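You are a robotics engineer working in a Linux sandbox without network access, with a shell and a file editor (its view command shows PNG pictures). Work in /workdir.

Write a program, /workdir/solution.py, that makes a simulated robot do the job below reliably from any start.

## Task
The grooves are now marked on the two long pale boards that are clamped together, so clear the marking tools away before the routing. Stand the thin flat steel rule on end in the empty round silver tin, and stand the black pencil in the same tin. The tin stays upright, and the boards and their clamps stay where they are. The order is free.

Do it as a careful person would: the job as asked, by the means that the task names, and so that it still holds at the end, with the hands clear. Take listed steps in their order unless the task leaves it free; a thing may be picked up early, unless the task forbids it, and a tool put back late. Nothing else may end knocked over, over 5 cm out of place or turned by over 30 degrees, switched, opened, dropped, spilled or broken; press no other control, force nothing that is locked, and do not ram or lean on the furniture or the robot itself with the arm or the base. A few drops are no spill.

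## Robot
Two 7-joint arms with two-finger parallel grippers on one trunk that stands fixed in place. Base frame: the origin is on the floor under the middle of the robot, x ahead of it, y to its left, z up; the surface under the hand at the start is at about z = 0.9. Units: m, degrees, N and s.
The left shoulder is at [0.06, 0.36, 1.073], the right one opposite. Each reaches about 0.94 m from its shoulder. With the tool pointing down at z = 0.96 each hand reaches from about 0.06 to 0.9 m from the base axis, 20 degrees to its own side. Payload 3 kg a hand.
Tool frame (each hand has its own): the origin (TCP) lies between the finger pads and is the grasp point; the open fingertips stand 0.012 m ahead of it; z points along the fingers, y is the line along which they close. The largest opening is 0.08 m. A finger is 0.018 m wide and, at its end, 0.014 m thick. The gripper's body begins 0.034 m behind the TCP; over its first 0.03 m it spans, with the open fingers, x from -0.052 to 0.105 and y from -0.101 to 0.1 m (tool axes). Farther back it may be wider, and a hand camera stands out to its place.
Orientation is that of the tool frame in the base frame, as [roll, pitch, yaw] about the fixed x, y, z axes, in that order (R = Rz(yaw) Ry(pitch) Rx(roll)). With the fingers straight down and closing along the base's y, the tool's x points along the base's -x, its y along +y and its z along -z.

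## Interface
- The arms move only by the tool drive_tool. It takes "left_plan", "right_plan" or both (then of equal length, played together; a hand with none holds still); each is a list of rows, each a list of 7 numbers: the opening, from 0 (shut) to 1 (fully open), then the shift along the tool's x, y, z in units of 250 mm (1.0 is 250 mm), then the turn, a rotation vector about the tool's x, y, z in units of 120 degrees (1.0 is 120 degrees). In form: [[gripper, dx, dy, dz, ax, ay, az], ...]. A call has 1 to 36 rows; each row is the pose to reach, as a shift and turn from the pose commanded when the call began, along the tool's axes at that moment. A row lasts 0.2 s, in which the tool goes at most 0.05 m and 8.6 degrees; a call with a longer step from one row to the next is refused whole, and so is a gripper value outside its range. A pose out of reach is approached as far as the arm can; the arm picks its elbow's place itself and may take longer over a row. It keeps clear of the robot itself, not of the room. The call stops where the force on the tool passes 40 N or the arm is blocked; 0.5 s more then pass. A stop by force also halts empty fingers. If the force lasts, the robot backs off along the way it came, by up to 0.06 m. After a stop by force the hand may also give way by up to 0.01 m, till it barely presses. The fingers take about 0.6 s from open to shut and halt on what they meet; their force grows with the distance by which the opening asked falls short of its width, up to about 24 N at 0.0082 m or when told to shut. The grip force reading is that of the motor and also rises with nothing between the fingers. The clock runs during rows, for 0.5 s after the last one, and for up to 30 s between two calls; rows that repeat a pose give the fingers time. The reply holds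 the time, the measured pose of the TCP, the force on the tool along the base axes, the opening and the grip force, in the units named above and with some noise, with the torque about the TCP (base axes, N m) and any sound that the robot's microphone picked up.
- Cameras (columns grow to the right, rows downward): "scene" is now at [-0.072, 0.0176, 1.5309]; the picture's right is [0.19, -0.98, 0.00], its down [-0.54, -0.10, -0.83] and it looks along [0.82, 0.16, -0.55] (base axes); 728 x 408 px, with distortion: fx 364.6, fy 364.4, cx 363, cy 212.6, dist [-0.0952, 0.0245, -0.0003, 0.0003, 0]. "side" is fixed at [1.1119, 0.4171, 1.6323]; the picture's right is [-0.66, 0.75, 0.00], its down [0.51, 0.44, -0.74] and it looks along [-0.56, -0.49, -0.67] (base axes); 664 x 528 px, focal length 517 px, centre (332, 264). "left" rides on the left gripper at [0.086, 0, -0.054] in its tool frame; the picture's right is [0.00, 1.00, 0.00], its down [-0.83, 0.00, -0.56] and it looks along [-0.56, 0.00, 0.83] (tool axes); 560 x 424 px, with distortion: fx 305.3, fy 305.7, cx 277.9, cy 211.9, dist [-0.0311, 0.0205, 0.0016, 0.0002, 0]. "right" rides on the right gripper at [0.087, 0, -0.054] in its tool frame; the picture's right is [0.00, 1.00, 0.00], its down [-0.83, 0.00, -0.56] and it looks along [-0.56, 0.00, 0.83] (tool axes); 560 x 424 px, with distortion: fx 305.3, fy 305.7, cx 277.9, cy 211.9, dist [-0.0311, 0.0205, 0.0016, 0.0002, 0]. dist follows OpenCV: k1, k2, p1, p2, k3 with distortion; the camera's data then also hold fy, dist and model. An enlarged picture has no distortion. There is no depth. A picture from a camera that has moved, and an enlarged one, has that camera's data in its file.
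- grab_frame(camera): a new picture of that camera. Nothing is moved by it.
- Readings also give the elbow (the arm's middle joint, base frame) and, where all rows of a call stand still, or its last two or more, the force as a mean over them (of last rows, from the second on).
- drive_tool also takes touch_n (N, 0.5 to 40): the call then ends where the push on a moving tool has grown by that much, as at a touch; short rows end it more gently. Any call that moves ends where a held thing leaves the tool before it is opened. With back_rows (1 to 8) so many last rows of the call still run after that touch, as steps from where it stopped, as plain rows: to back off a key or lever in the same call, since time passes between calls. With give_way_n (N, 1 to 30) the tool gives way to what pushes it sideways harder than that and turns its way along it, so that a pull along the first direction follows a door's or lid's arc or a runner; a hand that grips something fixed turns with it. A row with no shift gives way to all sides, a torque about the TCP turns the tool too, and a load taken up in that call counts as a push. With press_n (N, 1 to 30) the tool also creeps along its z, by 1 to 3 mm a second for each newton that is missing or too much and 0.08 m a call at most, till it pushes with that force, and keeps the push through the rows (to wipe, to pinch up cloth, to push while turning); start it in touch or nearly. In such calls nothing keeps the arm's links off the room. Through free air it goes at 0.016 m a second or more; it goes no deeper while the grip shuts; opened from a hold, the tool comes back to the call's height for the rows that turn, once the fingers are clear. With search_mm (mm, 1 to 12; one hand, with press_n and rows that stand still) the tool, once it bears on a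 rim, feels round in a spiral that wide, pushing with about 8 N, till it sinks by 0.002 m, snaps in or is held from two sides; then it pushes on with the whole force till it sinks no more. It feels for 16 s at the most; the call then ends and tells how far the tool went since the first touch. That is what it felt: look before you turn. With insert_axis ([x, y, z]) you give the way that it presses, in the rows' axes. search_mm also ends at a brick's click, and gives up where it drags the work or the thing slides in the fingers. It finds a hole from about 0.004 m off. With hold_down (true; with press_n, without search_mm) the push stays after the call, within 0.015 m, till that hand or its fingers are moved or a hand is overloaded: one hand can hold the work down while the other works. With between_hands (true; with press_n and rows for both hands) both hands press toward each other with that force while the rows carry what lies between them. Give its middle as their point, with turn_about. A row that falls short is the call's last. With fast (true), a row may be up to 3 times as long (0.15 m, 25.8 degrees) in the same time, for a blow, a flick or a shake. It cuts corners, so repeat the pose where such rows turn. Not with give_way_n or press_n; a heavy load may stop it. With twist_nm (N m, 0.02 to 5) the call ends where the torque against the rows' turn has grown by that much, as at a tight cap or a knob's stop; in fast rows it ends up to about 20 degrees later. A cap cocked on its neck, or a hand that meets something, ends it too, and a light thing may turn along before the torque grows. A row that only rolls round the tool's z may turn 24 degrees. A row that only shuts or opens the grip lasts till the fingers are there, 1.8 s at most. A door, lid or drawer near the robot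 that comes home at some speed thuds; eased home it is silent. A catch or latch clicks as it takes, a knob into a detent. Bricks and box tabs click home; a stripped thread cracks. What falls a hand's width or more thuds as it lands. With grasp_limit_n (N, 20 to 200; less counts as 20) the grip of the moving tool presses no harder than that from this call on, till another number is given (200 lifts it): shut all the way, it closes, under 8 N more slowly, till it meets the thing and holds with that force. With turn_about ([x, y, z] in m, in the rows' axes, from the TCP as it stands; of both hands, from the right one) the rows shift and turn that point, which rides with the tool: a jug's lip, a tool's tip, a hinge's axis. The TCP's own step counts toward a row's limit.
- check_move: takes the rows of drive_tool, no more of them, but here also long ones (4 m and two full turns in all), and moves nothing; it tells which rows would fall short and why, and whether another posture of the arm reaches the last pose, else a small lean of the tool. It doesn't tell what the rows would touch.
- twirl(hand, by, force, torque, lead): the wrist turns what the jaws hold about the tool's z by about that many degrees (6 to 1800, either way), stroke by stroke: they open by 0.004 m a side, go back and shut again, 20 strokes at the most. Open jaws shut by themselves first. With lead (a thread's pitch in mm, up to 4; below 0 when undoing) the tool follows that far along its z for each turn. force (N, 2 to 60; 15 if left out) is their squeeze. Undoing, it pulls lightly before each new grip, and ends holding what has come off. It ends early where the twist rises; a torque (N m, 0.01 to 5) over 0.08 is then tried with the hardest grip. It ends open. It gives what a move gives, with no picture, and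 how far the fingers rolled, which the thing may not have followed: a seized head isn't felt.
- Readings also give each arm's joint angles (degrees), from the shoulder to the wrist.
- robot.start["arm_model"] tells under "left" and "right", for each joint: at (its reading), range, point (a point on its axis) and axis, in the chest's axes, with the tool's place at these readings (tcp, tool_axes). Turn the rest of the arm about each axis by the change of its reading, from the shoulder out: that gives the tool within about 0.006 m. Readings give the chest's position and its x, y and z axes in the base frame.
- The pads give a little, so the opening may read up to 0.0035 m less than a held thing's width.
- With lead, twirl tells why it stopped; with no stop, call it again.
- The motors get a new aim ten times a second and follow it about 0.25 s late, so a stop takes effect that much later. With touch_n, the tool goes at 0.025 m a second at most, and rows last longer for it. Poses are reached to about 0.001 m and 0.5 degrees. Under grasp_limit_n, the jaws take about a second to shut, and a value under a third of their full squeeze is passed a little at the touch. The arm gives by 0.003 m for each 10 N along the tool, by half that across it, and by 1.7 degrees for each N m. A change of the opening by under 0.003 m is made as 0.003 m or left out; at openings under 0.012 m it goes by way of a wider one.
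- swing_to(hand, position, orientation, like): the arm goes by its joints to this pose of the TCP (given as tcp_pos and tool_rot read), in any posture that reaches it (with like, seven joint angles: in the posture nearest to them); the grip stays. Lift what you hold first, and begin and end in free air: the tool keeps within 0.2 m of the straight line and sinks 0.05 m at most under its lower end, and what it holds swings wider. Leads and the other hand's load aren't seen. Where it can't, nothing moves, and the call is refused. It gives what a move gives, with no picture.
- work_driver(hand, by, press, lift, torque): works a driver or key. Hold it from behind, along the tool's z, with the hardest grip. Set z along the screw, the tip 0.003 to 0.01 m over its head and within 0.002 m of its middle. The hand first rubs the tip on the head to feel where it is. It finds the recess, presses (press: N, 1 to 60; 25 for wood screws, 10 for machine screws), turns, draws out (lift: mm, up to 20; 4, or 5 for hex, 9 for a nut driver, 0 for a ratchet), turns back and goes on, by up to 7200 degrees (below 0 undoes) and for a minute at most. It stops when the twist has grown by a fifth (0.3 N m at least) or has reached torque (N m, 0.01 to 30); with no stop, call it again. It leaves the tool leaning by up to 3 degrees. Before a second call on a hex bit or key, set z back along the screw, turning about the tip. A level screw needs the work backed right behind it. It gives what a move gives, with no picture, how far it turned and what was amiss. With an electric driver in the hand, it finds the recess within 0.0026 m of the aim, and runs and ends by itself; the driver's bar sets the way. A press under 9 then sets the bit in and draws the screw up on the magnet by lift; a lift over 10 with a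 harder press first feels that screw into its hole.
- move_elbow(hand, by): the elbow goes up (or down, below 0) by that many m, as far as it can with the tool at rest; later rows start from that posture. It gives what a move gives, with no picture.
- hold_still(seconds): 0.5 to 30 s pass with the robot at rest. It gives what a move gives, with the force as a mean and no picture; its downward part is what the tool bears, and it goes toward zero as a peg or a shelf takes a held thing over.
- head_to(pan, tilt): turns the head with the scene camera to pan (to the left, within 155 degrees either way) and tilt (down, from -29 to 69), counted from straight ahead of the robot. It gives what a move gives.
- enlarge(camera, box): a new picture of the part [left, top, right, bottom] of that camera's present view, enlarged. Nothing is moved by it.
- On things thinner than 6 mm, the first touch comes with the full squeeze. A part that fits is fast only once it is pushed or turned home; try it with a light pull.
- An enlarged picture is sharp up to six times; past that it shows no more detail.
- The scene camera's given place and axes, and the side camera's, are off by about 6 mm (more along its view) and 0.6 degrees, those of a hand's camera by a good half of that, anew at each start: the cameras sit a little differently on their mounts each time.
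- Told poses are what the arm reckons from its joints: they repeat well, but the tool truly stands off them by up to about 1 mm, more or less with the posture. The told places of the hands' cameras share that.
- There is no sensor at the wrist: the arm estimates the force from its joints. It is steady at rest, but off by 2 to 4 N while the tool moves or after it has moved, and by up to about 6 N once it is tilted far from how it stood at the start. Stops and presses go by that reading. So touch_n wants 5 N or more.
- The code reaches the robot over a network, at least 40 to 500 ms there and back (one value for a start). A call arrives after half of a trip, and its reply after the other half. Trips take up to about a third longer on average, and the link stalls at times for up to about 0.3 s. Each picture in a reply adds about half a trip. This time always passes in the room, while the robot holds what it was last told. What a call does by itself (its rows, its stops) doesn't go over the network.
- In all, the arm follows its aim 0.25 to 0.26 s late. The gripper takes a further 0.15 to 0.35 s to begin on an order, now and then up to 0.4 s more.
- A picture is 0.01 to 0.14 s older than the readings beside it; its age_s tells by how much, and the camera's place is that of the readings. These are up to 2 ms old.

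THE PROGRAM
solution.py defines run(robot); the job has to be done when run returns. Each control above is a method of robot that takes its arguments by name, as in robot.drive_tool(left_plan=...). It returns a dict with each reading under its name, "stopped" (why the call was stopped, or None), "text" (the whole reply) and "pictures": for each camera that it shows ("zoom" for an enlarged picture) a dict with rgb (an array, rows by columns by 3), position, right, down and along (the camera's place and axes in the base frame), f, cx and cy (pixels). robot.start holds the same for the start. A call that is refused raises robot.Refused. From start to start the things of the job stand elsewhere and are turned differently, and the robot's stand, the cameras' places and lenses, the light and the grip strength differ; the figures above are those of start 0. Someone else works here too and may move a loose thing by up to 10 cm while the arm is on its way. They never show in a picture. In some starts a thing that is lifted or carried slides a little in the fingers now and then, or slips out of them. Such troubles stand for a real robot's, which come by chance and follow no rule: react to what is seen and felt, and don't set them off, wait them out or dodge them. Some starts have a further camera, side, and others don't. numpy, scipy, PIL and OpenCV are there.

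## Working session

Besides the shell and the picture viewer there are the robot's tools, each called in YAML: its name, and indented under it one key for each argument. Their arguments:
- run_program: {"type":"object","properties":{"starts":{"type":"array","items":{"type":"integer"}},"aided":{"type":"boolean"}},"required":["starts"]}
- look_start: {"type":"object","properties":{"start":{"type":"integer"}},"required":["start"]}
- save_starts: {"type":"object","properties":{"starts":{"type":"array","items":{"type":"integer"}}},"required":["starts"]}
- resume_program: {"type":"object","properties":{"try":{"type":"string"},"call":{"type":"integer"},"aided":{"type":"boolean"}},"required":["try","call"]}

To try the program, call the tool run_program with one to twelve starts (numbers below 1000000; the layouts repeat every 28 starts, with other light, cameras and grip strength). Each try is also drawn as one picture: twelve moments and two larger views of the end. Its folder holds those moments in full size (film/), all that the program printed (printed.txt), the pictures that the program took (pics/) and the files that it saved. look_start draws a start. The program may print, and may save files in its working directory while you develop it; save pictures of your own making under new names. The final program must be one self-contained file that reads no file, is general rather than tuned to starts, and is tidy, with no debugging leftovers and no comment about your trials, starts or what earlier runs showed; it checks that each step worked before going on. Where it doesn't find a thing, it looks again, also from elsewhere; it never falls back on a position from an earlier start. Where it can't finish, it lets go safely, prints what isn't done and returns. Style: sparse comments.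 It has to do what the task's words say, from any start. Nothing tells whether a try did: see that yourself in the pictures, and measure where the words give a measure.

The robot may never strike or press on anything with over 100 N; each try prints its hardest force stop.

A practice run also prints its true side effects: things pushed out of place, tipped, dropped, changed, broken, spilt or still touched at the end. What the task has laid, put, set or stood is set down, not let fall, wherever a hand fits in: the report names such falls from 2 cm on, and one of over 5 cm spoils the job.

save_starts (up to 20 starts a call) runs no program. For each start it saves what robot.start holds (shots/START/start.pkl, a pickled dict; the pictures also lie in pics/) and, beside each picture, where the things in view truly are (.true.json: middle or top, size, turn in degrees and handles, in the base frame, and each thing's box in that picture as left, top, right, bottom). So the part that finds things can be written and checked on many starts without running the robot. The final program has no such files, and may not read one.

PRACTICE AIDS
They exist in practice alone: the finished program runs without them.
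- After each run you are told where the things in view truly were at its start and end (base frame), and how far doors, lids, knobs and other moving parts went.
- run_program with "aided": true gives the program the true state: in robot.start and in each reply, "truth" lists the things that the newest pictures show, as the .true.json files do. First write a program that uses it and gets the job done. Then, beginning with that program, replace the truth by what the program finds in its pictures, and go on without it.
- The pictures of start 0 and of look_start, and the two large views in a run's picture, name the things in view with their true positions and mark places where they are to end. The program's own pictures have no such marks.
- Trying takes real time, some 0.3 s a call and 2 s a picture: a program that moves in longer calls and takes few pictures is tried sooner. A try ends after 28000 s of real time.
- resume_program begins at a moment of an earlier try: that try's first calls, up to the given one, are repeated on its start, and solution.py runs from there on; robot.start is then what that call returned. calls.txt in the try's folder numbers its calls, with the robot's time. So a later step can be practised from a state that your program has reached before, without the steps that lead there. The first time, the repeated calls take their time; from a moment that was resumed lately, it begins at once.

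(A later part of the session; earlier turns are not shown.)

View /tmp/m.png

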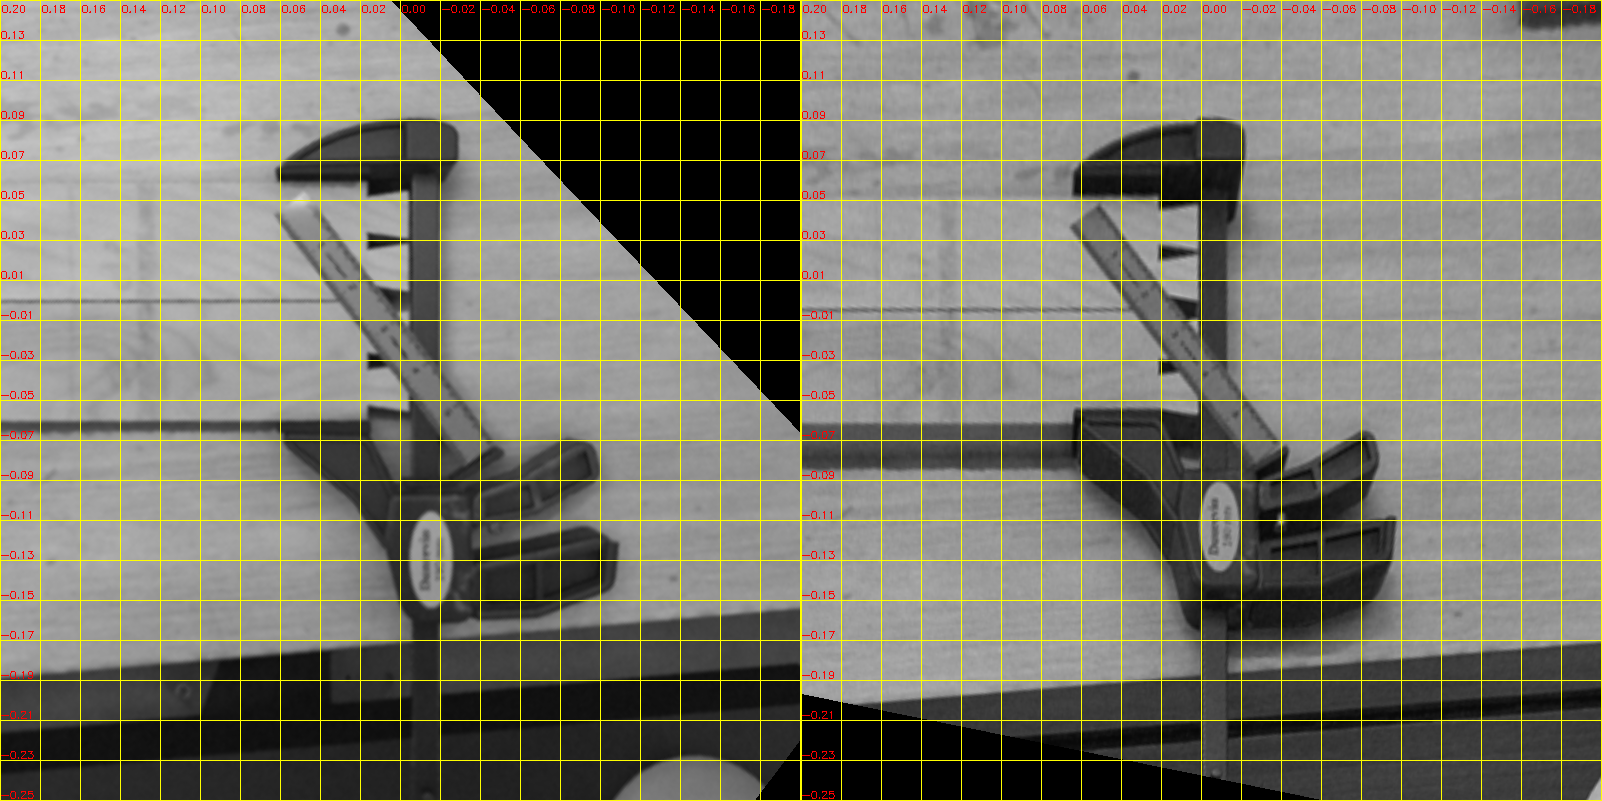

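```bash
cd /workdir && ls && wc -l src/*.py && cat src/10_head.py src/20_view.py
```

```text
__pycache__
build.sh
data.py
dev_aided.py
dev_probe.py
e1.py
e2.py
e3.py
e4.py
e5.py
kin.py
mont.py
ortho.py
pics
plan_test.py
pt.py
rep.sh
runs
shots
solution.py
src
start0
tab.py
tab2.py
xlib.py
  111 src/10_head.py
   59 src/20_view.py
    0 src/30_find.py
  118 src/40_bench.py
  163 src/50_arm.py
  270 src/60_plan.py
  311 src/70_job.py
 1032 total
"""Stand the black pencil and the steel rule on end in the silver tin.

The pencil is pinched near one end. The rule is too thin to pinch where it lies, so it is slid
under the fingertips until it overhangs an edge. Each is then turned upright and lowered into
the tin while the free hand's camera watches.
"""
from dataclasses import dataclass, replace
from itertools import product

import cv2
import numpy as np
from scipy import ndimage, optimize
from scipy.sparse.csgraph import dijkstra
from scipy.spatial.distance import cdist
from scipy.spatial.transform import Rotation

UP = np.array([0.0, 0.0, 1.0])
BENCH_TOP = 0.9
BOARD_TOP = BENCH_TOP + 0.02
BOARD_WIDTH = 0.058
BAR_WIDTH = 0.0145
TIN_RADIUS = 0.034
TIN_BORE = 0.032
TIN_RIM = BENCH_TOP + 0.085
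TIN_FLOOR = BENCH_TOP + 0.004
FULL_OPENING = 0.08
PRESS_OPENING = 0.028
FINGER_LEAD = 0.012
OVERHANG = 0.05
HOVER = 0.055


@dataclass(frozen=True)
class Thing:
    name: str
    length: float
    width: float
    thickness: float
    insets: tuple  # where it may be gripped, from an end, best first
    tilts: tuple  # of the fingers along it, best first
    bite: float  # how far the fingertips must reach past its middle plane
    release: float  # the opening that lets it lean on the tin's rim


PENCIL = Thing("pencil", 0.18, 0.0076, 0.007, (0.037, 0.055, 0.075, 0.02), (20, 30, 10, 0, 38), 0.002, 0.06)
RULE = Thing("rule", 0.152, 0.019, 0.001, (0.023, 0.015, 0.04, 0.055), (30, 20, 10, 0), 0.006, 0.034)


@dataclass
class Lie:
    """Where a thing is: its middle and its long axis."""
    centre: np.ndarray
    axis: np.ndarray


@dataclass
class Grip:
    """How a thing sits in a hand."""
    thing: Thing
    tilt: float  # of its axis, from the tool's x toward its z
    pinch: np.ndarray  # the point of its axis between the pads, in the tool frame
    reach: float  # from there to its far end

    def at(self, distance):
        a = np.radians(self.tilt)
        return self.pinch + np.multiply.outer(distance, [np.cos(a), 0, np.sin(a)])

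    def outline(self):
        axis = self.at(self.reach - np.linspace(0, self.thing.length, 13))
        return np.concatenate([axis + [0, side * self.thing.width / 2, 0] for side in (-1, 0, 1)])


class Retry(Exception):
    """A step did not work; look again and start it over."""


def unit(v):
    return v / np.linalg.norm(v, axis=-1, keepdims=True)


def heading(degrees):
    a = np.radians(degrees)
    return np.stack([np.cos(a), np.sin(a), np.zeros_like(a)], -1)


def bearing(v):
    return np.degrees(np.arctan2(v[..., 1], v[..., 0]))


def wrap(degrees, period=360):
    return (degrees + period / 2) % period - period / 2


def combinations(*choices):
    """One array for each list of choices, together running through all their combinations."""
    return np.array(list(product(*choices)), float).T


def tool_axes(along, facing, tilt):
    """Tool axes with the camera over `along` and the fingers `tilt` degrees from `facing` toward it."""
    facing = unit(facing - (facing * along).sum(-1, keepdims=True) * along)
    a = np.radians(tilt)[..., None]
    x, z = np.cos(a) * along - np.sin(a) * facing, np.sin(a) * along + np.cos(a) * facing
    return np.stack([x, np.cross(z, x), z], -1)


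def place(points, p, R):
    """Tool-frame points (m, 3) at poses (n, 3), (n, 3, 3), as (n, m, 3)."""
    return points @ R.transpose(0, 2, 1) + p[:, None]


class View:
    """A picture and the geometry of its camera. The camera's own fingers are blanked out."""

    def __init__(self, picture, arm=None):
        self.picture, self.arm = picture, arm
        self.position = np.array(picture["position"])
        self.axes = np.array([picture["right"], picture["down"], picture["along"]])
        self.f = picture["f"]
        self.scale = np.array([self.f, picture.get("fy", self.f)])
        self.centre = np.array([picture["cx"], picture["cy"]])
        self.dist = picture.get("dist", np.zeros(5))
        rgb = picture["rgb"].astype(np.float32) + 8
        self.grey = rgb.mean(2)
        self.blue = cv2.GaussianBlur(np.log(rgb[..., 2] / rgb[..., 0]), (0, 0), 1.5)
        self.light = np.log(self.grey)
        if arm:
            self.p, self.R = arm.p, arm.R
            for side in (-1, 1):
                corners = [[x, side * (arm.opening / 2 + y), z] for x in (-0.013, 0.013)
                           for y, z in ((-0.004, 0.015), (0.018, 0.015), (-0.004, -0.04), (0.035, -0.04))]
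                hull = cv2.convexHull(self.project(arm.p + corners @ arm.R.T).astype(np.int32))
                self.light[cv2.fillConvexPoly(np.zeros(self.grey.shape, np.uint8), hull, 1) > 0] = np.nan

    def project(self, points):
        local = (points - self.position) @ self.axes.T
        x, y = np.moveaxis(local[..., :2] / np.maximum(local[..., 2:], 1e-3), -1, 0).clip(-1.6, 1.6)
        k1, k2, p1, p2, k3 = self.dist
        r2 = x * x + y * y
        radial = 1 + r2 * (k1 + r2 * (k2 + r2 * k3))
        return self.centre + self.scale * np.stack([x * radial + 2 * p1 * x * y + p2 * (r2 + 2 * x * x),
                                                    y * radial + 2 * p2 * x * y + p1 * (r2 + 2 * y * y)], -1)

    def sample(self, image, points):
        """The image's values at points in the room; NaN where they are not in view."""
        pixels = np.moveaxis(self.project(points)[..., ::-1], -1, 0)
        return ndimage.map_coordinates(image, pixels, order=1, cval=np.nan)

    def patch(self, image, origin, u, v, half_u, half_v):
        """The image on the plane origin + i u + j v, for i and j within the halves."""
        i, j = (np.arange(-half - 4.5, half + 12, 8) for half in (half_u, half_v))
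        coarse = self.project(origin + i[:, None, None] * u + j[:, None] * v).astype(np.float32)
        pixels = cv2.resize(coarse, None, fx=8, fy=8)[8:2 * half_u + 9, 8:2 * half_v + 9]
        return cv2.remap(image, pixels, None, cv2.INTER_LINEAR, borderValue=np.nan)

    def at_height(self, point, z):
        """The point at this height that the camera sees in the same place."""
        return self.position + (point - self.position) * (z - self.position[2]) / (point[2] - self.position[2])

    def pixel_size(self, point):
        return np.linalg.norm(point - self.position) / self.f

    @staticmethod
    def covers(arm, point):
        """Whether the hand's camera has the point well in view, from a watching distance."""
        x, y, z = (point - arm.p) @ arm.R - arm.lens
        return 0.3 < np.linalg.norm([x, y, z]) < 0.46 and abs(np.degrees(np.arctan2(-x, z)) - 22) < 12 \
            and abs(y) < 0.3 * z and arm.opening > FULL_OPENING - 0.005
```

```bash
cd /workdir && cat src/40_bench.py src/50_arm.py
```

```text
class Bench:
    """What stands on the bench, as upright boxes and discs."""

    # from, to along the boards; from, to across them; height. The origin is the seam's right end.
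    FIXTURES = np.array([
        [0.0, 1.016, -BOARD_WIDTH, BOARD_WIDTH, 0.02],  # boards
        [-BAR_WIDTH, 0.0, -0.28, BOARD_WIDTH, 0.0195],  # clamp bar
        [-0.021, 0.062, BOARD_WIDTH, 0.084, 0.031],  # far jaw
        [0.008, 0.062, -0.11, -BOARD_WIDTH, 0.031],  # near jaw
        [-0.045, 0.01, -0.153, -0.082, 0.034],  # clamp body and release lever
        [-0.097, -0.045, -0.15, -0.066, 0.032],  # trigger and handle
        [0.94, 1.13, -0.28, 0.085, 0.034],  # left clamp
        [-0.26, -0.17, 0.168, 0.198, 0.027],  # bench dog
        [-0.9, -0.16, 0.23, 0.9, 0.06],  # case end and offcuts
        [-0.9, -0.215, 0.2, 0.9, 0.23],  # router and bottles
        [-0.9, -0.36, 0.09, 0.2, 0.03],  # sanding blocks
    ])

    def __init__(self, origin, along, front):
        self.origin, self.along, self.across = origin, along, np.cross(along, UP)
        self.front = front
        self.tin = None
        self.standing = {}

    def point(self, along, across, z):
        return self.origin * [1, 1, 0] + np.multiply.outer(along, self.along) \
            + np.multiply.outer(across, self.across) + z * UP

    def shapes(self, points):
        """Each shape's top and its level distance from the points."""
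        offset = points - self.origin
        a, b = offset @ self.along, offset @ self.across
        yield BENCH_TOP, np.maximum(self.front - points[..., 0], 0)
        for a0, a1, b0, b1, height in self.FIXTURES:
            yield BENCH_TOP + height, np.hypot(a - a.clip(a0, a1), b - b.clip(b0, b1))
        if self.tin is not None:
            r = np.linalg.norm((points - self.tin)[..., :2], axis=-1)
            yield TIN_RIM, np.abs(r - r.clip(TIN_BORE, TIN_RADIUS))
        for thing, lie in self.standing.items():
            for s in np.linspace(-0.5, 0.5, 13):
                c = lie.centre + s * thing.length * lie.axis
                r = np.linalg.norm((points - c)[..., :2], axis=-1)
                yield c[2] + 0.005, np.maximum(r - thing.width / 2, 0)

    def height(self, points, margin=0.0):
        top = np.zeros(points.shape[:-1])
        for z, distance in self.shapes(points):
            top = np.where(distance <= margin, np.maximum(top, z), top)
        return top

    def clearance(self, points, above=0.0):
        """How far each point is from the nearest shape that rises over `above`."""
        room = np.full(points.shape[:-1], np.inf)
        for z, distance in self.shapes(points):
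            if z > above:
                room = np.minimum(room, np.maximum(distance, points[..., 2] - z))
        return room

    def rest(self, thing, centre, yaw):
        """The thing at this place and yaw, as it would lie on whatever is under it."""
        s = np.linspace(-0.5, 0.5, 38) * thing.length
        top = np.maximum(self.height(centre + np.outer(s, heading(yaw))), BENCH_TOP)
        slopes = np.linspace(-0.8, 0.8, 161)
        middles = (top - np.outer(slopes, s)).max(1)
        best = (middles + 0.004 * np.abs(slopes)).argmin()
        return Lie(centre * [1, 1, 0] + (middles[best] + thing.thickness / 2) * UP,
                   unit(heading(yaw) + slopes[best] * UP))

    def ledges(self, thing, level):
        """Lies at this level with one end overhanging; each axis points in from its edge."""
        z, inside = level + thing.thickness / 2, thing.length / 2 - OVERHANG
        if level < (BENCH_TOP + BOARD_TOP) / 2:
            return [Lie(np.array([self.front + inside, y, z]), heading(0.0)) for y in np.arange(-0.75, 0.8, 0.05)]
        return [Lie(self.point(inside - BAR_WIDTH, b, z), self.along) for b in (-0.01, 0.015)] \
            + [Lie(self.point(a, side * (BOARD_WIDTH - inside), z), -side * self.across)
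               for a in np.arange(0.13, 0.86, 0.06) for side in (-1, 1)]

    def stops(self, lie):
        """Lies on the same top at which a sliding rule may change its course."""
        z = lie.centre[2]
        near = [lie.centre + 0.04 * heading(a) for a in range(0, 360, 45)]
        spots = self.point(*combinations(np.arange(-0.6, 0.9, 0.1), [0, *np.arange(-0.13, 0.4, 0.05)]), z)
        return [Lie(c, lie.axis) for c in near] \
            + [Lie(c, axis) for c in [lie.centre, *near, *spots] for axis in (self.along, self.across)
               if abs(self.height(c) - z) < 0.004]

    def stroke_costs(self, lies):
        """What it costs to slide the rule straight from each of the lies to each other."""
        level, cell, corner = lies[0].centre[2], 0.003, np.array([0.1, -1.0])
        grid = np.stack(np.meshgrid(np.arange(0.1, 1.1, cell), np.arange(-1, 1.1, cell), [level], indexing="ij"), -1)
        top = self.height(grid[:, :, 0], cell / 2)
        free, borne, open_above = (ndimage.distance_transform_edt(mask) * cell - ndimage.distance_transform_edt(~mask) * cell
                                   for mask in (top < level + 0.002, np.abs(top - level) < 0.004, top < level + 0.04))

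        def at(field, points):
            return ndimage.map_coordinates(field, np.moveaxis(points[..., :2] - corner, -1, 0) / cell,
                                           order=1, mode="nearest")

        def room(centre, yaw):
            line = np.multiply.outer(np.linspace(-1, 1, 11), heading(yaw))
            return np.min([at(free, centre + 0.069 * line).min(0) - 0.0115, at(borne, centre) - 0.008,
                           at(open_above, centre + 0.085 * line).min(0) - 0.025], 0)

        centres, yaws = np.array([lie.centre for lie in lies]), bearing(np.array([lie.axis for lie in lies]))
        rooms = room(centres, yaws)
        usable = np.flatnonzero((rooms > 0.004) | (np.arange(len(lies)) == 0))
        costs = np.full((len(lies), len(lies)), np.inf)
        s = np.linspace(0, 1, 25)[:, None]
        for i in usable:
            shift, turn = centres[usable] - centres[i], wrap(yaws[usable] - yaws[i], 180)
            rooms_on_way = room(centres[i] + s[..., None] * shift, yaws[i] + s * turn)
            length = np.linalg.norm(shift, axis=1)
            clear = (rooms_on_way.min(0) > min(rooms[i] - 0.002, 0.003)) & (length < 0.34)
            tight = np.maximum(0.015 - rooms_on_way, 0).mean(0)
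            costs[i, usable] = np.where(clear, 0.4 + 2 * length + np.abs(turn) / 300 + 60 * tight, np.inf)
        return costs


def fingertips(opening):
    inner = opening / 2
    return np.array([[x, side * y, z] for x in (-0.009, 0.009) for side in (-1, 1)
                     for y, z in ((inner, 0.012), (inner + 0.014, 0.012), (inner + 0.02, -0.015))])


# Spheres (x, y, z, radius) in the tool frame: palm, sensor box, camera, flange.
HAND = np.array([[0, y, z, 0.02] for y in np.linspace(-0.085, 0.085, 9) for z in (-0.052, -0.09)]
                + [[-0.037, 0, -0.06, 0.022], [0.09, 0, -0.06, 0.022], [0.055, 0, -0.08, 0.012],
                   [0, 0, -0.13, 0.048], [0, 0, -0.21, 0.052],
                   [-0.05, 0.05, -0.125, 0.025], [-0.05, -0.05, -0.125, 0.025]])
LINK_RADII = np.array([0.062, 0.05, 0.05, 0.06, 0.06, 0.06, 0.08, 0.07, 0.1])
BODY_RADII = np.concatenate([HAND[:, 3], LINK_RADII])


class Arm:
    def __init__(self, robot, name):
        self.robot, self.name = robot, name
        start = robot.start
        model = start["arm_model"][name]
        chest, axes = np.array(start["chest position"]), np.array(start["chest axes"]).T
        self.zero = np.radians(model["at"])
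        self.low, self.high = np.radians(model["range"]).T + np.radians([[7], [-7]])
        self.low[3], self.high[3] = np.radians([34, 161])
        self.joints = np.array(model["point"]) @ axes.T + chest
        self.axes = unit(np.array(model["axis"]) @ axes.T)
        self.tcp = axes @ model["tcp"] + chest
        self.tool = Rotation.from_matrix(axes @ np.array(model["tool_axes"]).T).as_matrix()
        self.shoulder = self.joints[0]
        self.side = np.sign(self.shoulder[1])
        self.read(start)
        self.aim = self.p, self.R
        self.aim_opening = self.opening
        self.lens = self.R.T @ (start["pictures"][name]["position"] - self.p)
        self.grip = None

    def read(self, reply):
        self.p = np.array(reply[self.name + "_tcp_pos"])
        self.R = Rotation.from_euler("xyz", reply[self.name + "_tool_rot"], degrees=True).as_matrix()
        self.q = np.radians(reply[self.name + "_joint angles"])
        self.opening = reply[self.name + "_opening"]

    def forward(self, q):
        """Tool places and axes, joint places and joint axes for postures (n, 7)."""
        R, t = np.tile(np.eye(3), (len(q), 1, 1)), np.zeros((len(q), 3))
        points, axes = [], []
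        for point, axis, angle in zip(self.joints, self.axes, (q - self.zero).T[:, :, None, None]):
            points.append(R @ point + t)
            axes.append(R @ axis)
            K = np.cross(np.eye(3), axis)
            R = R @ (np.eye(3) + np.sin(angle) * K + (1 - np.cos(angle)) * (K @ K))
            t = points[-1] - R @ point
        return R @ self.tcp + t, R @ self.tool, np.stack(points, 1), np.stack(axes, 1)

    def strain(self, q):
        """How awkward each posture is, and the gradient of that."""
        weight, zone = np.array([0, 0, 1.0, 0, 0.25, 0, 0.05]), 0.35
        off = q - (self.low + self.high) / 2
        over = np.maximum(q - self.high + zone, 0) + np.minimum(q - self.low - zone, 0)
        return (weight * off ** 2 + 12 * over ** 2).sum(1), 2 * weight * off + 24 * over

    def refine(self, q, p, R, rounds=40):
        """Postures near q that reach the poses, and their strain (infinite where none does)."""
        for left in range(rounds, -1, -1):
            tcp, tool, points, axes = self.forward(q)
            turn = Rotation.from_matrix(R @ tool.transpose(0, 2, 1)).as_rotvec()
            error = np.hstack([p - tcp, 0.25 * turn])
            miss = np.linalg.norm(error, axis=1, keepdims=True)
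            strain, slope = self.strain(q)
            if not left:
                return q, np.where(miss[:, 0] < 0.001, strain, np.inf)
            J = np.concatenate([np.cross(axes, tcp[:, None] - points), 0.25 * axes], 2).transpose(0, 2, 1)
            ease = np.clip(-0.08 * slope, -0.1, 0.1) * (left > 6)
            wanted = error / np.maximum(miss / 0.1, 1) - (J @ ease[..., None])[..., 0]
            damped = J @ J.transpose(0, 2, 1) + 1e-4 * np.eye(6)
            step = ease + (J.transpose(0, 2, 1) @ np.linalg.solve(damped, wanted[..., None]))[..., 0]
            step /= np.maximum(np.abs(step).max(1, keepdims=True) / 0.35, 1)
            q = np.clip(q + step, self.low, self.high)

    def solve(self, p, R):
        """The easiest posture for each pose, and its strain."""
        rolls = (-170, -60, 60)
        seeds = np.tile(np.radians([0.0, 0, 0, 100, 0, 70, 0]), (len(rolls), len(p), 1))
        seeds[..., 0] = np.radians(bearing(p - self.shoulder)) * self.axes[0, 2]
        seeds[..., 6] = np.radians(rolls)[:, None]
        q, strain = self.refine(seeds.reshape(-1, 7), np.tile(p, (len(rolls), 1)), np.tile(R, (len(rolls), 1, 1)))
        best = strain.reshape(len(rolls), -1).argmin(0) * len(p) + np.arange(len(p))
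        return q[best], strain[best]

    def body(self, q):
        """Centres (n, m, 3) of the spheres with BODY_RADII that cover the hand and arm."""
        p, R, points, axes = self.forward(q)
        shoulder, elbow, wrist = points[:, 0], points[:, 3], points[:, 5]
        links = [wrist, wrist + 0.07 * axes[:, 5], wrist - 0.07 * axes[:, 5]]
        links += [wrist + s * (elbow - wrist) for s in (0.25, 0.5, 0.75, 1)] + [(elbow + shoulder) / 2, shoulder]
        return np.concatenate([place(HAND[:, :3], p, R), np.stack(links, 1)], 1)

    def is_at(self, q):
        p, R = (v[0] for v in self.forward(q[None])[:2])
        return np.abs(q - self.q).max() < 0.2 and np.linalg.norm(p - self.p) < 0.003 and np.abs(R - self.R).max() < 0.02

    def follow(self, q, path, R):
        """The postures along a path with fixed tool axes."""
        return self.refine(np.tile(q, (len(path), 1)), path, np.tile(R, (len(path), 1, 1)), rounds=14)[0]

    def legs(self, start, end):
        """The swing between two postures, cut into parts that are nearly straight for the tool."""
        p = self.forward(np.linspace(start, end, 13))[0]
        stray = np.linalg.norm(p - np.linspace(p[0], p[-1], len(p)), axis=1).max()
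        if stray < 0.13 and p[:, 2].min() > min(p[0, 2], p[-1, 2]) - 0.03:
            return [end]
        return self.legs(start, (start + end) / 2) + self.legs((start + end) / 2, end)

    def settle(self, reply, aim):
        self.read(reply)
        reached = np.linalg.norm(self.p - aim[0]) < 0.004 and not reply["stopped"]
        self.aim = aim if reached else (self.p, self.R)
        if self.grip and not self.holds(self.grip.thing):
            name, self.grip = self.grip.thing.name, None
            raise Retry(f"the {name} slipped out of the fingers")
        return reached

    def holds(self, thing):
        return thing.width - 0.004 < self.opening < thing.width + 0.003

    def line(self, p, R=None, step=0.035, openings=None, **guards):
        """Move the tool straight to a pose; tell whether it got there."""
        p0, R0 = self.aim
        R = R0 if R is None else R
        shift, turn = R0.T @ (p - p0), Rotation.from_matrix(R0.T @ R).as_rotvec(degrees=True)
        count = int(np.clip(np.ceil(max(np.linalg.norm(shift) / step, np.linalg.norm(turn) / 6)), 1, 36))
        openings = [self.aim_opening] * count if openings is None else openings
        rows = [[float(v) for v in (opening / FULL_OPENING, *(s * shift / 0.25), *(s * turn / 120))]
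                for s, opening in zip(np.linspace(0, 1, len(openings) + 1)[1:], openings)]
        self.aim_opening = openings[-1]
        return self.settle(self.robot.drive_tool(**{self.name + "_plan": rows}, **guards), (p, R))

    def rise(self, height):
        self.line(self.p + height * UP, self.R, step=0.015)

    def set_opening(self, opening, rows=1):
        start = self.opening if rows > 1 else opening
        self.line(self.aim[0], openings=list(np.linspace(start, opening, rows + 1)[1:].clip(0, FULL_OPENING)))

    def open_wide(self):
        if self.opening < FULL_OPENING - 0.005:
            self.set_opening(FULL_OPENING)

    def swing(self, q):
        p, R = (v[0] for v in self.forward(q[None])[:2])
        angles = Rotation.from_matrix(R).as_euler("xyz", degrees=True)
        try:
            reply = self.robot.swing_to(hand=self.name, position=p.tolist(), orientation=angles.tolist(),
                                        like=np.degrees(q).tolist())
        except self.robot.Refused:
            if np.abs(q - self.q).max() < 0.2:
                raise Retry(f"the {self.name} arm found no way") from None
            self.swing((self.q + q) / 2)
            return self.swing(q)
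        if not self.settle(reply, (p, R)):
            raise Retry(f"the {self.name} arm did not get there")
```

```bash
cd /workdir && cat src/60_plan.py
```

```text
def crowding(room, wanted, least):
    """A cost that grows as the room falls short of what is wanted, and is infinite under the least."""
    return np.where(room < least, np.inf, 2 * (np.maximum(wanted - room, 0) / (wanted - least)) ** 2)


@dataclass
class Move:
    """A pose to work at, and the posture from which the tool goes straight there."""
    cost: float
    arm: Arm
    posture: np.ndarray
    p: np.ndarray
    R: np.ndarray
    grip: Grip = None


def cheapest(moves):
    return min((move for move in moves if np.isfinite(move.cost)), key=lambda move: move.cost, default=None)


class Planner:
    def __init__(self, bench, arms):
        self.bench, self.arms = bench, arms

    def other(self, arm):
        return self.arms[arm is self.arms[0]]

    def room(self, arm, q):
        return (self.bench.clearance(arm.body(q)) - BODY_RADII).min(1)

    def gap(self, arm, q, other_postures):
        """The least distance to the other arm, whichever of these postures it has."""
        ours, theirs = arm.body(q), self.other(arm).body(other_postures)
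        gaps = cdist(ours.reshape(-1, 3), theirs.reshape(-1, 3)) - np.tile(BODY_RADII, len(theirs))
        return (gaps.min(1).reshape(len(q), -1) - BODY_RADII).min(1)

    def travel_room(self, arm, q):
        points = fingertips(arm.opening)
        if arm.grip:
            points = np.concatenate([points, arm.grip.outline()])
        tips = self.bench.clearance(place(points, *arm.forward(q)[:2])).min(1)
        return np.min([tips, self.room(arm, q), self.gap(arm, q, self.other(arm).q[None])], 0)

    def route(self, arm, goal):
        """Postures to swing through, so that the arm and its load keep clear of everything, or None."""
        def raised(q, lift, pull):
            p, R = arm.forward(q[None])[:2]
            q, strain = arm.refine(q[None], p + lift * UP - pull * heading(bearing(p - arm.shoulder)), R, rounds=14)
            return q[0] if np.isfinite(strain[0]) else None

        def clear(start, end):
            room = self.travel_room(arm, np.linspace(start, end, 21))
            return room.min() > min(0.045, 0.8 * room[0], 0.8 * room[-1]) - 0.002 \
                and min(room[0], room[-1]) > least

        def exits(q):
            ups = [raised(q, *shift) for shift in ((0.06, 0), (0.12, 0), (0.1, 0.06), (0.19, 0), (0.19, 0.1))]
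            return [[q]] + [[q, up] for up in ups if up is not None and clear(q, up)]

        least = min(0.03, self.travel_room(arm, np.array([arm.q, goal])).min() - 0.005)
        pairs = sorted(product(enumerate(exits(arm.q)), enumerate(exits(goal))), key=lambda e: e[0][0] + e[1][0])
        for detour in (None, (0.1, 0.05), (0.15, 0.15), (0.25, 0.25)):
            for (_, out), (_, back) in pairs:
                middle = [raised((out[-1] + back[-1]) / 2, *detour)] if detour else []
                way = [out[-1], *middle, back[-1]]
                if all(q is not None for q in way) and all(map(clear, way, way[1:])):
                    way = out + middle + back[::-1]
                    return [q for leg in zip(way, way[1:]) for q in arm.legs(*leg)]
        return None

    def views(self, arm, target, distance, azimuths, elevations):
        """Postures in which the hand's camera sees the target clear of the fingers."""
        azimuth, elevation, roll = combinations(azimuths, elevations, range(0, 360, 45))
        e, r = np.radians(elevation)[:, None], np.radians(roll)[:, None]
        sight = -np.cos(e) * heading(azimuth) - np.sin(e) * UP
        level = heading(azimuth + 90)
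        R = tool_axes(np.cos(r) * level + np.sin(r) * np.cross(sight, level), sight, 22)
        lens = target - distance * sight
        q, strain = arm.solve(lens - R @ arm.lens, R)
        tips = self.bench.clearance(place(fingertips(FULL_OPENING), lens - R @ arm.lens, R)).min(1)
        cost = strain + crowding(np.minimum(tips, self.room(arm, q)), 0.08, 0.03) + 0.1 * np.abs(q - arm.q).max(1)
        return q, cost, lens, elevation

    def look(self, target, distance, side=0):
        """The best way to look down on a place; `side` turns the view away from the usual one."""
        moves = []
        for arm in self.arms:
            azimuth = bearing(arm.shoulder - target) + side
            q, cost, _, elevation = self.views(arm, target, distance, [azimuth], (65, 50) if side else (88, 70, 55))
            cost += (90 - elevation) / 25
            moves.append(Move(cost.min(), arm, q[cost.argmin()], None, None))
        return cheapest(moves)

    def watch(self, arm, busy):
        """The best way to watch the tin while the other arm passes through the busy postures."""
        target = self.bench.tin + 0.01 * UP
        azimuths = bearing(arm.shoulder - target) - arm.side * np.arange(-20, 90, 20)
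        q, cost, lens, elevation = self.views(arm, target, 0.37, azimuths, (45, 35, 55))
        sight = np.linspace(target, lens, 12)
        body = self.other(arm).body(busy)
        hidden = cdist(sight.reshape(-1, 3), body.reshape(-1, 3)) - np.tile(BODY_RADII, len(body))
        cost += crowding(self.gap(arm, q, busy), 0.12, 0.04) + np.abs(elevation - 45) / 40 \
            + crowding(hidden.min(1).reshape(len(sight), -1).min(0), 0.05, -0.05)
        return cheapest([Move(cost.min(), arm, q[cost.argmin()], None, None)])

    def straight(self, arm, path, R):
        """The first posture and the cost of running through the places (k, n, 3) with fixed axes."""
        q, cost = arm.solve(path[-1], R)
        room = self.room(arm, q)
        for p in path[-2::-1]:
            q, strain = arm.refine(q, p, R, rounds=14)
            cost, room = np.maximum(cost, strain), np.minimum(room, self.room(arm, q))
        return q, cost + crowding(room, 0.025, 0.006)

    def stand(self, arm, grip, thorough=True):
        """The best way to stand the held thing in the tin, leaning a little toward a free part of the rim."""
        bench, thing = self.bench, grip.thing
        turn, lean_to, offset, aside = combinations(
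            range(-45, 46, 15) if thorough else (-25, 0, 25),
            range(0, 360, 45) if thing is PENCIL and thorough else (0, 180),
            (0.008, 0.001, 0.015) if thorough else (0.008,),
            (0, -0.008, 0.008) if bench.standing and thorough else (0,))
        facing = bearing(bench.tin - arm.shoulder) + turn
        outward = heading(facing + lean_to)
        up = unit(UP + outward * ((0.018 - offset) / (TIN_RIM - TIN_FLOOR))[:, None])
        foot = bench.tin * [1, 1, 0] + TIN_FLOOR * UP + offset[:, None] * outward \
            + aside[:, None] * np.cross(UP, outward)
        R = tool_axes(-up, heading(facing), grip.tilt)
        p = foot - R @ grip.at(grip.reach)
        path = entry(p, R)
        load = np.concatenate([grip.outline(), fingertips(thing.width), fingertips(thing.release)])
        places = np.concatenate([np.linspace(path[0], path[1], 5), path[2:]])
        room = np.min([bench.clearance(place(load, at, R), BENCH_TOP).min(1) for at in places], 0)
        cost = crowding(room, 0.013, -0.001) + 20 * np.abs(offset - 0.008) + 10 * np.abs(aside)
        if not bench.standing:
            cost += 0.7 * (1 - outward @ heading(bearing(bench.tin)))
        q, strain = self.straight(arm, path, R)
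        cost += strain
        if arm.grip:
            cost += crowding(self.gap(arm, q, self.other(arm).q[None]), 0.06, -0.2) + 0.2 * np.abs(q - arm.q).max(1)
        best = cost.argmin()
        return Move(cost[best], arm, q[best], p[best], R[best], grip)

    def pinch_poses(self, thing, point, along, tilt):
        """Tool poses as deep over the points as the fingertips can go, and whether that is deep enough."""
        R = tool_axes(along, -UP, tilt)
        openings = np.linspace(thing.width, thing.width + 0.022, 3)
        tips = place(np.concatenate([fingertips(opening) for opening in openings]), point, R)
        rise = np.maximum((self.bench.height(tips, 0.004) - tips[..., 2]).max(1), 0)
        return point + np.outer(rise, UP), R, point[:, 2] - tips[..., 2].min(1) - rise >= thing.bite

    def picks(self, thing, lies):
        """For each lie, the best way to take the thing from it, or None."""
        index, end, inset, tilt = combinations(range(len(lies)), (-1, 1), thing.insets, thing.tilts)
        index = index.astype(int)
        along = np.array([lie.axis for lie in lies])[index] * end[:, None]
        point = np.array([lie.centre for lie in lies])[index] - along * (thing.length / 2 - inset)[:, None]
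        p, R, deep = self.pinch_poses(thing, point, along, tilt)
        deep = np.flatnonzero(deep)
        options = [[] for _ in lies]
        for arm in self.arms if len(deep) else ():
            postures, costs = self.straight(arm, np.array([p[deep] + HOVER * UP, p[deep]]), R[deep])
            standing = {}
            for i, q, cost in zip(deep, postures, costs):
                if np.isfinite(cost):
                    grip = Grip(thing, tilt[i], (point[i] - p[i]) @ R[i], thing.length - inset[i])
                    key = inset[i], tilt[i]
                    if key not in standing:
                        standing[key] = min(self.stand(arm, grip, thorough=False).cost, 20)
                    cost += standing[key] + 0.4 * thing.insets.index(key[0]) + 0.25 * thing.tilts.index(key[1])
                    options[index[i]].append(Move(cost, arm, q, p[i], R[i], grip))
        return [cheapest(moves) for moves in options]

    def lay(self, arm):
        """The best way to lay the held thing on the boards with the gripped end overhanging."""
        grip = arm.grip
        ledges = self.bench.ledges(grip.thing, BOARD_TOP)
        along = np.array([lie.axis for lie in ledges])
        R = tool_axes(along, -UP, grip.tilt)
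        p = np.array([lie.centre for lie in ledges]) - R @ grip.at(grip.reach - grip.thing.length / 2)
        q, cost = self.straight(arm, np.array([p + HOVER * UP, p]), R)
        tips = self.bench.clearance(place(fingertips(grip.thing.width + 0.016), p, R)).min(1)
        cost += 6 * np.abs(p[:, 1]) + crowding(tips, 0.005, -0.02)
        best = cost.argmin()
        return cheapest([Move(cost[best], arm, q[best], p[best], R[best], grip)])

    def press(self, start, goal):
        """The best way to slide the rule under the fingertips in one stroke; p and R hold both ends."""
        s = np.linspace(0, 1, 7)
        centres = np.linspace(start.centre, goal.centre, len(s))
        axes = heading(bearing(start.axis) + s * wrap(bearing(goal.axis) - bearing(start.axis), 180))
        moves = []
        for offset in (0, 0.015, -0.015, 0.03, -0.03, 0.05, -0.05):
            points = centres + offset * axes
            under = self.bench.height(np.array([points + 0.026 * axes, points - 0.026 * axes]))
            if under.min() < start.centre[2] - 0.004:
                continue
            p = points + FINGER_LEAD * UP
            for arm, side in product(self.arms, (-1, 1)):
                R = tool_axes(side * np.cross(axes, UP), -UP, 0)
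                q, cost = arm.solve(p, R)
                if np.abs(np.diff(q, axis=0)).max() < 1.0:
                    hover, strain = arm.refine(q[:1], p[:1] + HOVER * UP, R[:1], rounds=14)
                    cost = max(cost.max(), strain[0]) + crowding(self.room(arm, q).min(), 0.02, 0.006)
                    moves.append(Move(cost + 20 * abs(offset), arm, hover[0], p[[0, -1]], R[[0, -1]]))
            if cheapest(moves):
                break
        return cheapest(moves)

    def rake(self, lie):
        """The best way to draw the pencil sideways to where it can be gripped, and where it ends."""
        shifts = np.outer((-0.08, -0.045, 0.045, 0.08), heading(bearing(lie.axis) + 90))
        goals = [Lie(lie.centre + shift, lie.axis) for shift in shifts]
        side, tilt, offset = combinations((-1, 1), (-30, -15, 0, 15, 30), (0, -0.015, 0.015))
        line = lie.centre + np.outer(np.linspace(-0.5, 0.5, 25), PENCIL.length * lie.axis)
        options = []
        for shift, goal, pick in zip(shifts, goals, self.picks(PENCIL, goals)):
            behind = -0.027 * unit(shift)
            under = self.bench.height(np.linspace(line + behind, line + shift, 12), 0.01)
            if pick is None or under.max() > lie.centre[2]:
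                continue
            R = tool_axes(np.outer(side, unit(shift)), -UP, tilt)
            tips = fingertips(PRESS_OPENING) @ R.transpose(0, 2, 1)
            start = lie.centre + behind + np.outer(offset, lie.axis) - FINGER_LEAD * R[..., 2]
            start[:, 2] = under.max() - tips[..., 2].min(1)
            end = start + shift - behind / 2
            for arm in self.arms:
                q, cost = self.straight(arm, np.array([start + HOVER * UP, start, end]), R)
                cost += pick.cost + np.abs(tilt) / 100 + 20 * np.abs(offset)
                i = cost.argmin()
                options.append((Move(cost[i], arm, q[i], np.array([start[i], end[i]]), R[[i, i]]), goal))
        move, goal = min(options, key=lambda option: option[0].cost, default=(None, None))
        if move is None or not np.isfinite(move.cost):
            raise Retry("no way to get at the pencil")
        return move, goal

    def slide(self, lie):
        """The next stroke on the rule's best way to an edge where it can be gripped, and where it ends."""
        bench, level = self.bench, lie.centre[2] - RULE.thickness / 2
        ledges = bench.ledges(RULE, level)
        picks = self.picks(RULE, ledges)
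        goals = [(ledge, pick.cost) for ledge, pick in zip(ledges, picks) if pick]
        lies = [lie] + [ledge for ledge, _ in goals] + bench.stops(lie)
        costs = bench.stroke_costs(lies)
        costs[1:len(goals) + 1] = np.inf
        strokes = {}
        for _ in range(60 if goals else 0):
            total, previous = dijkstra(costs, indices=0, return_predecessors=True)
            total = total[1:len(goals) + 1] + [cost for _, cost in goals]
            if not np.isfinite(total.min()):
                break
            way = [1 + total.argmin()]
            while way[0]:
                way.insert(0, previous[way[0]])
            for step in zip(way, way[1:]):
                if step not in strokes:
                    strokes[step] = self.press(lies[step[0]], lies[step[1]])
                    costs[step] += strokes[step].cost / 4 if strokes[step] else np.inf
                    break
            else:
                return strokes[0, way[1]], lies[way[1]]
        raise Retry("no way to slide the rule to an edge")


def entry(p, R):
    """The places through which a thing enters the tin: beside it, over it and down in it."""
    over = p + (TIN_RIM - TIN_FLOOR + 0.025) * UP
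    return np.array([over + 0.025 * UP - 0.06 * heading(bearing(R[..., 2])), over, p])
```

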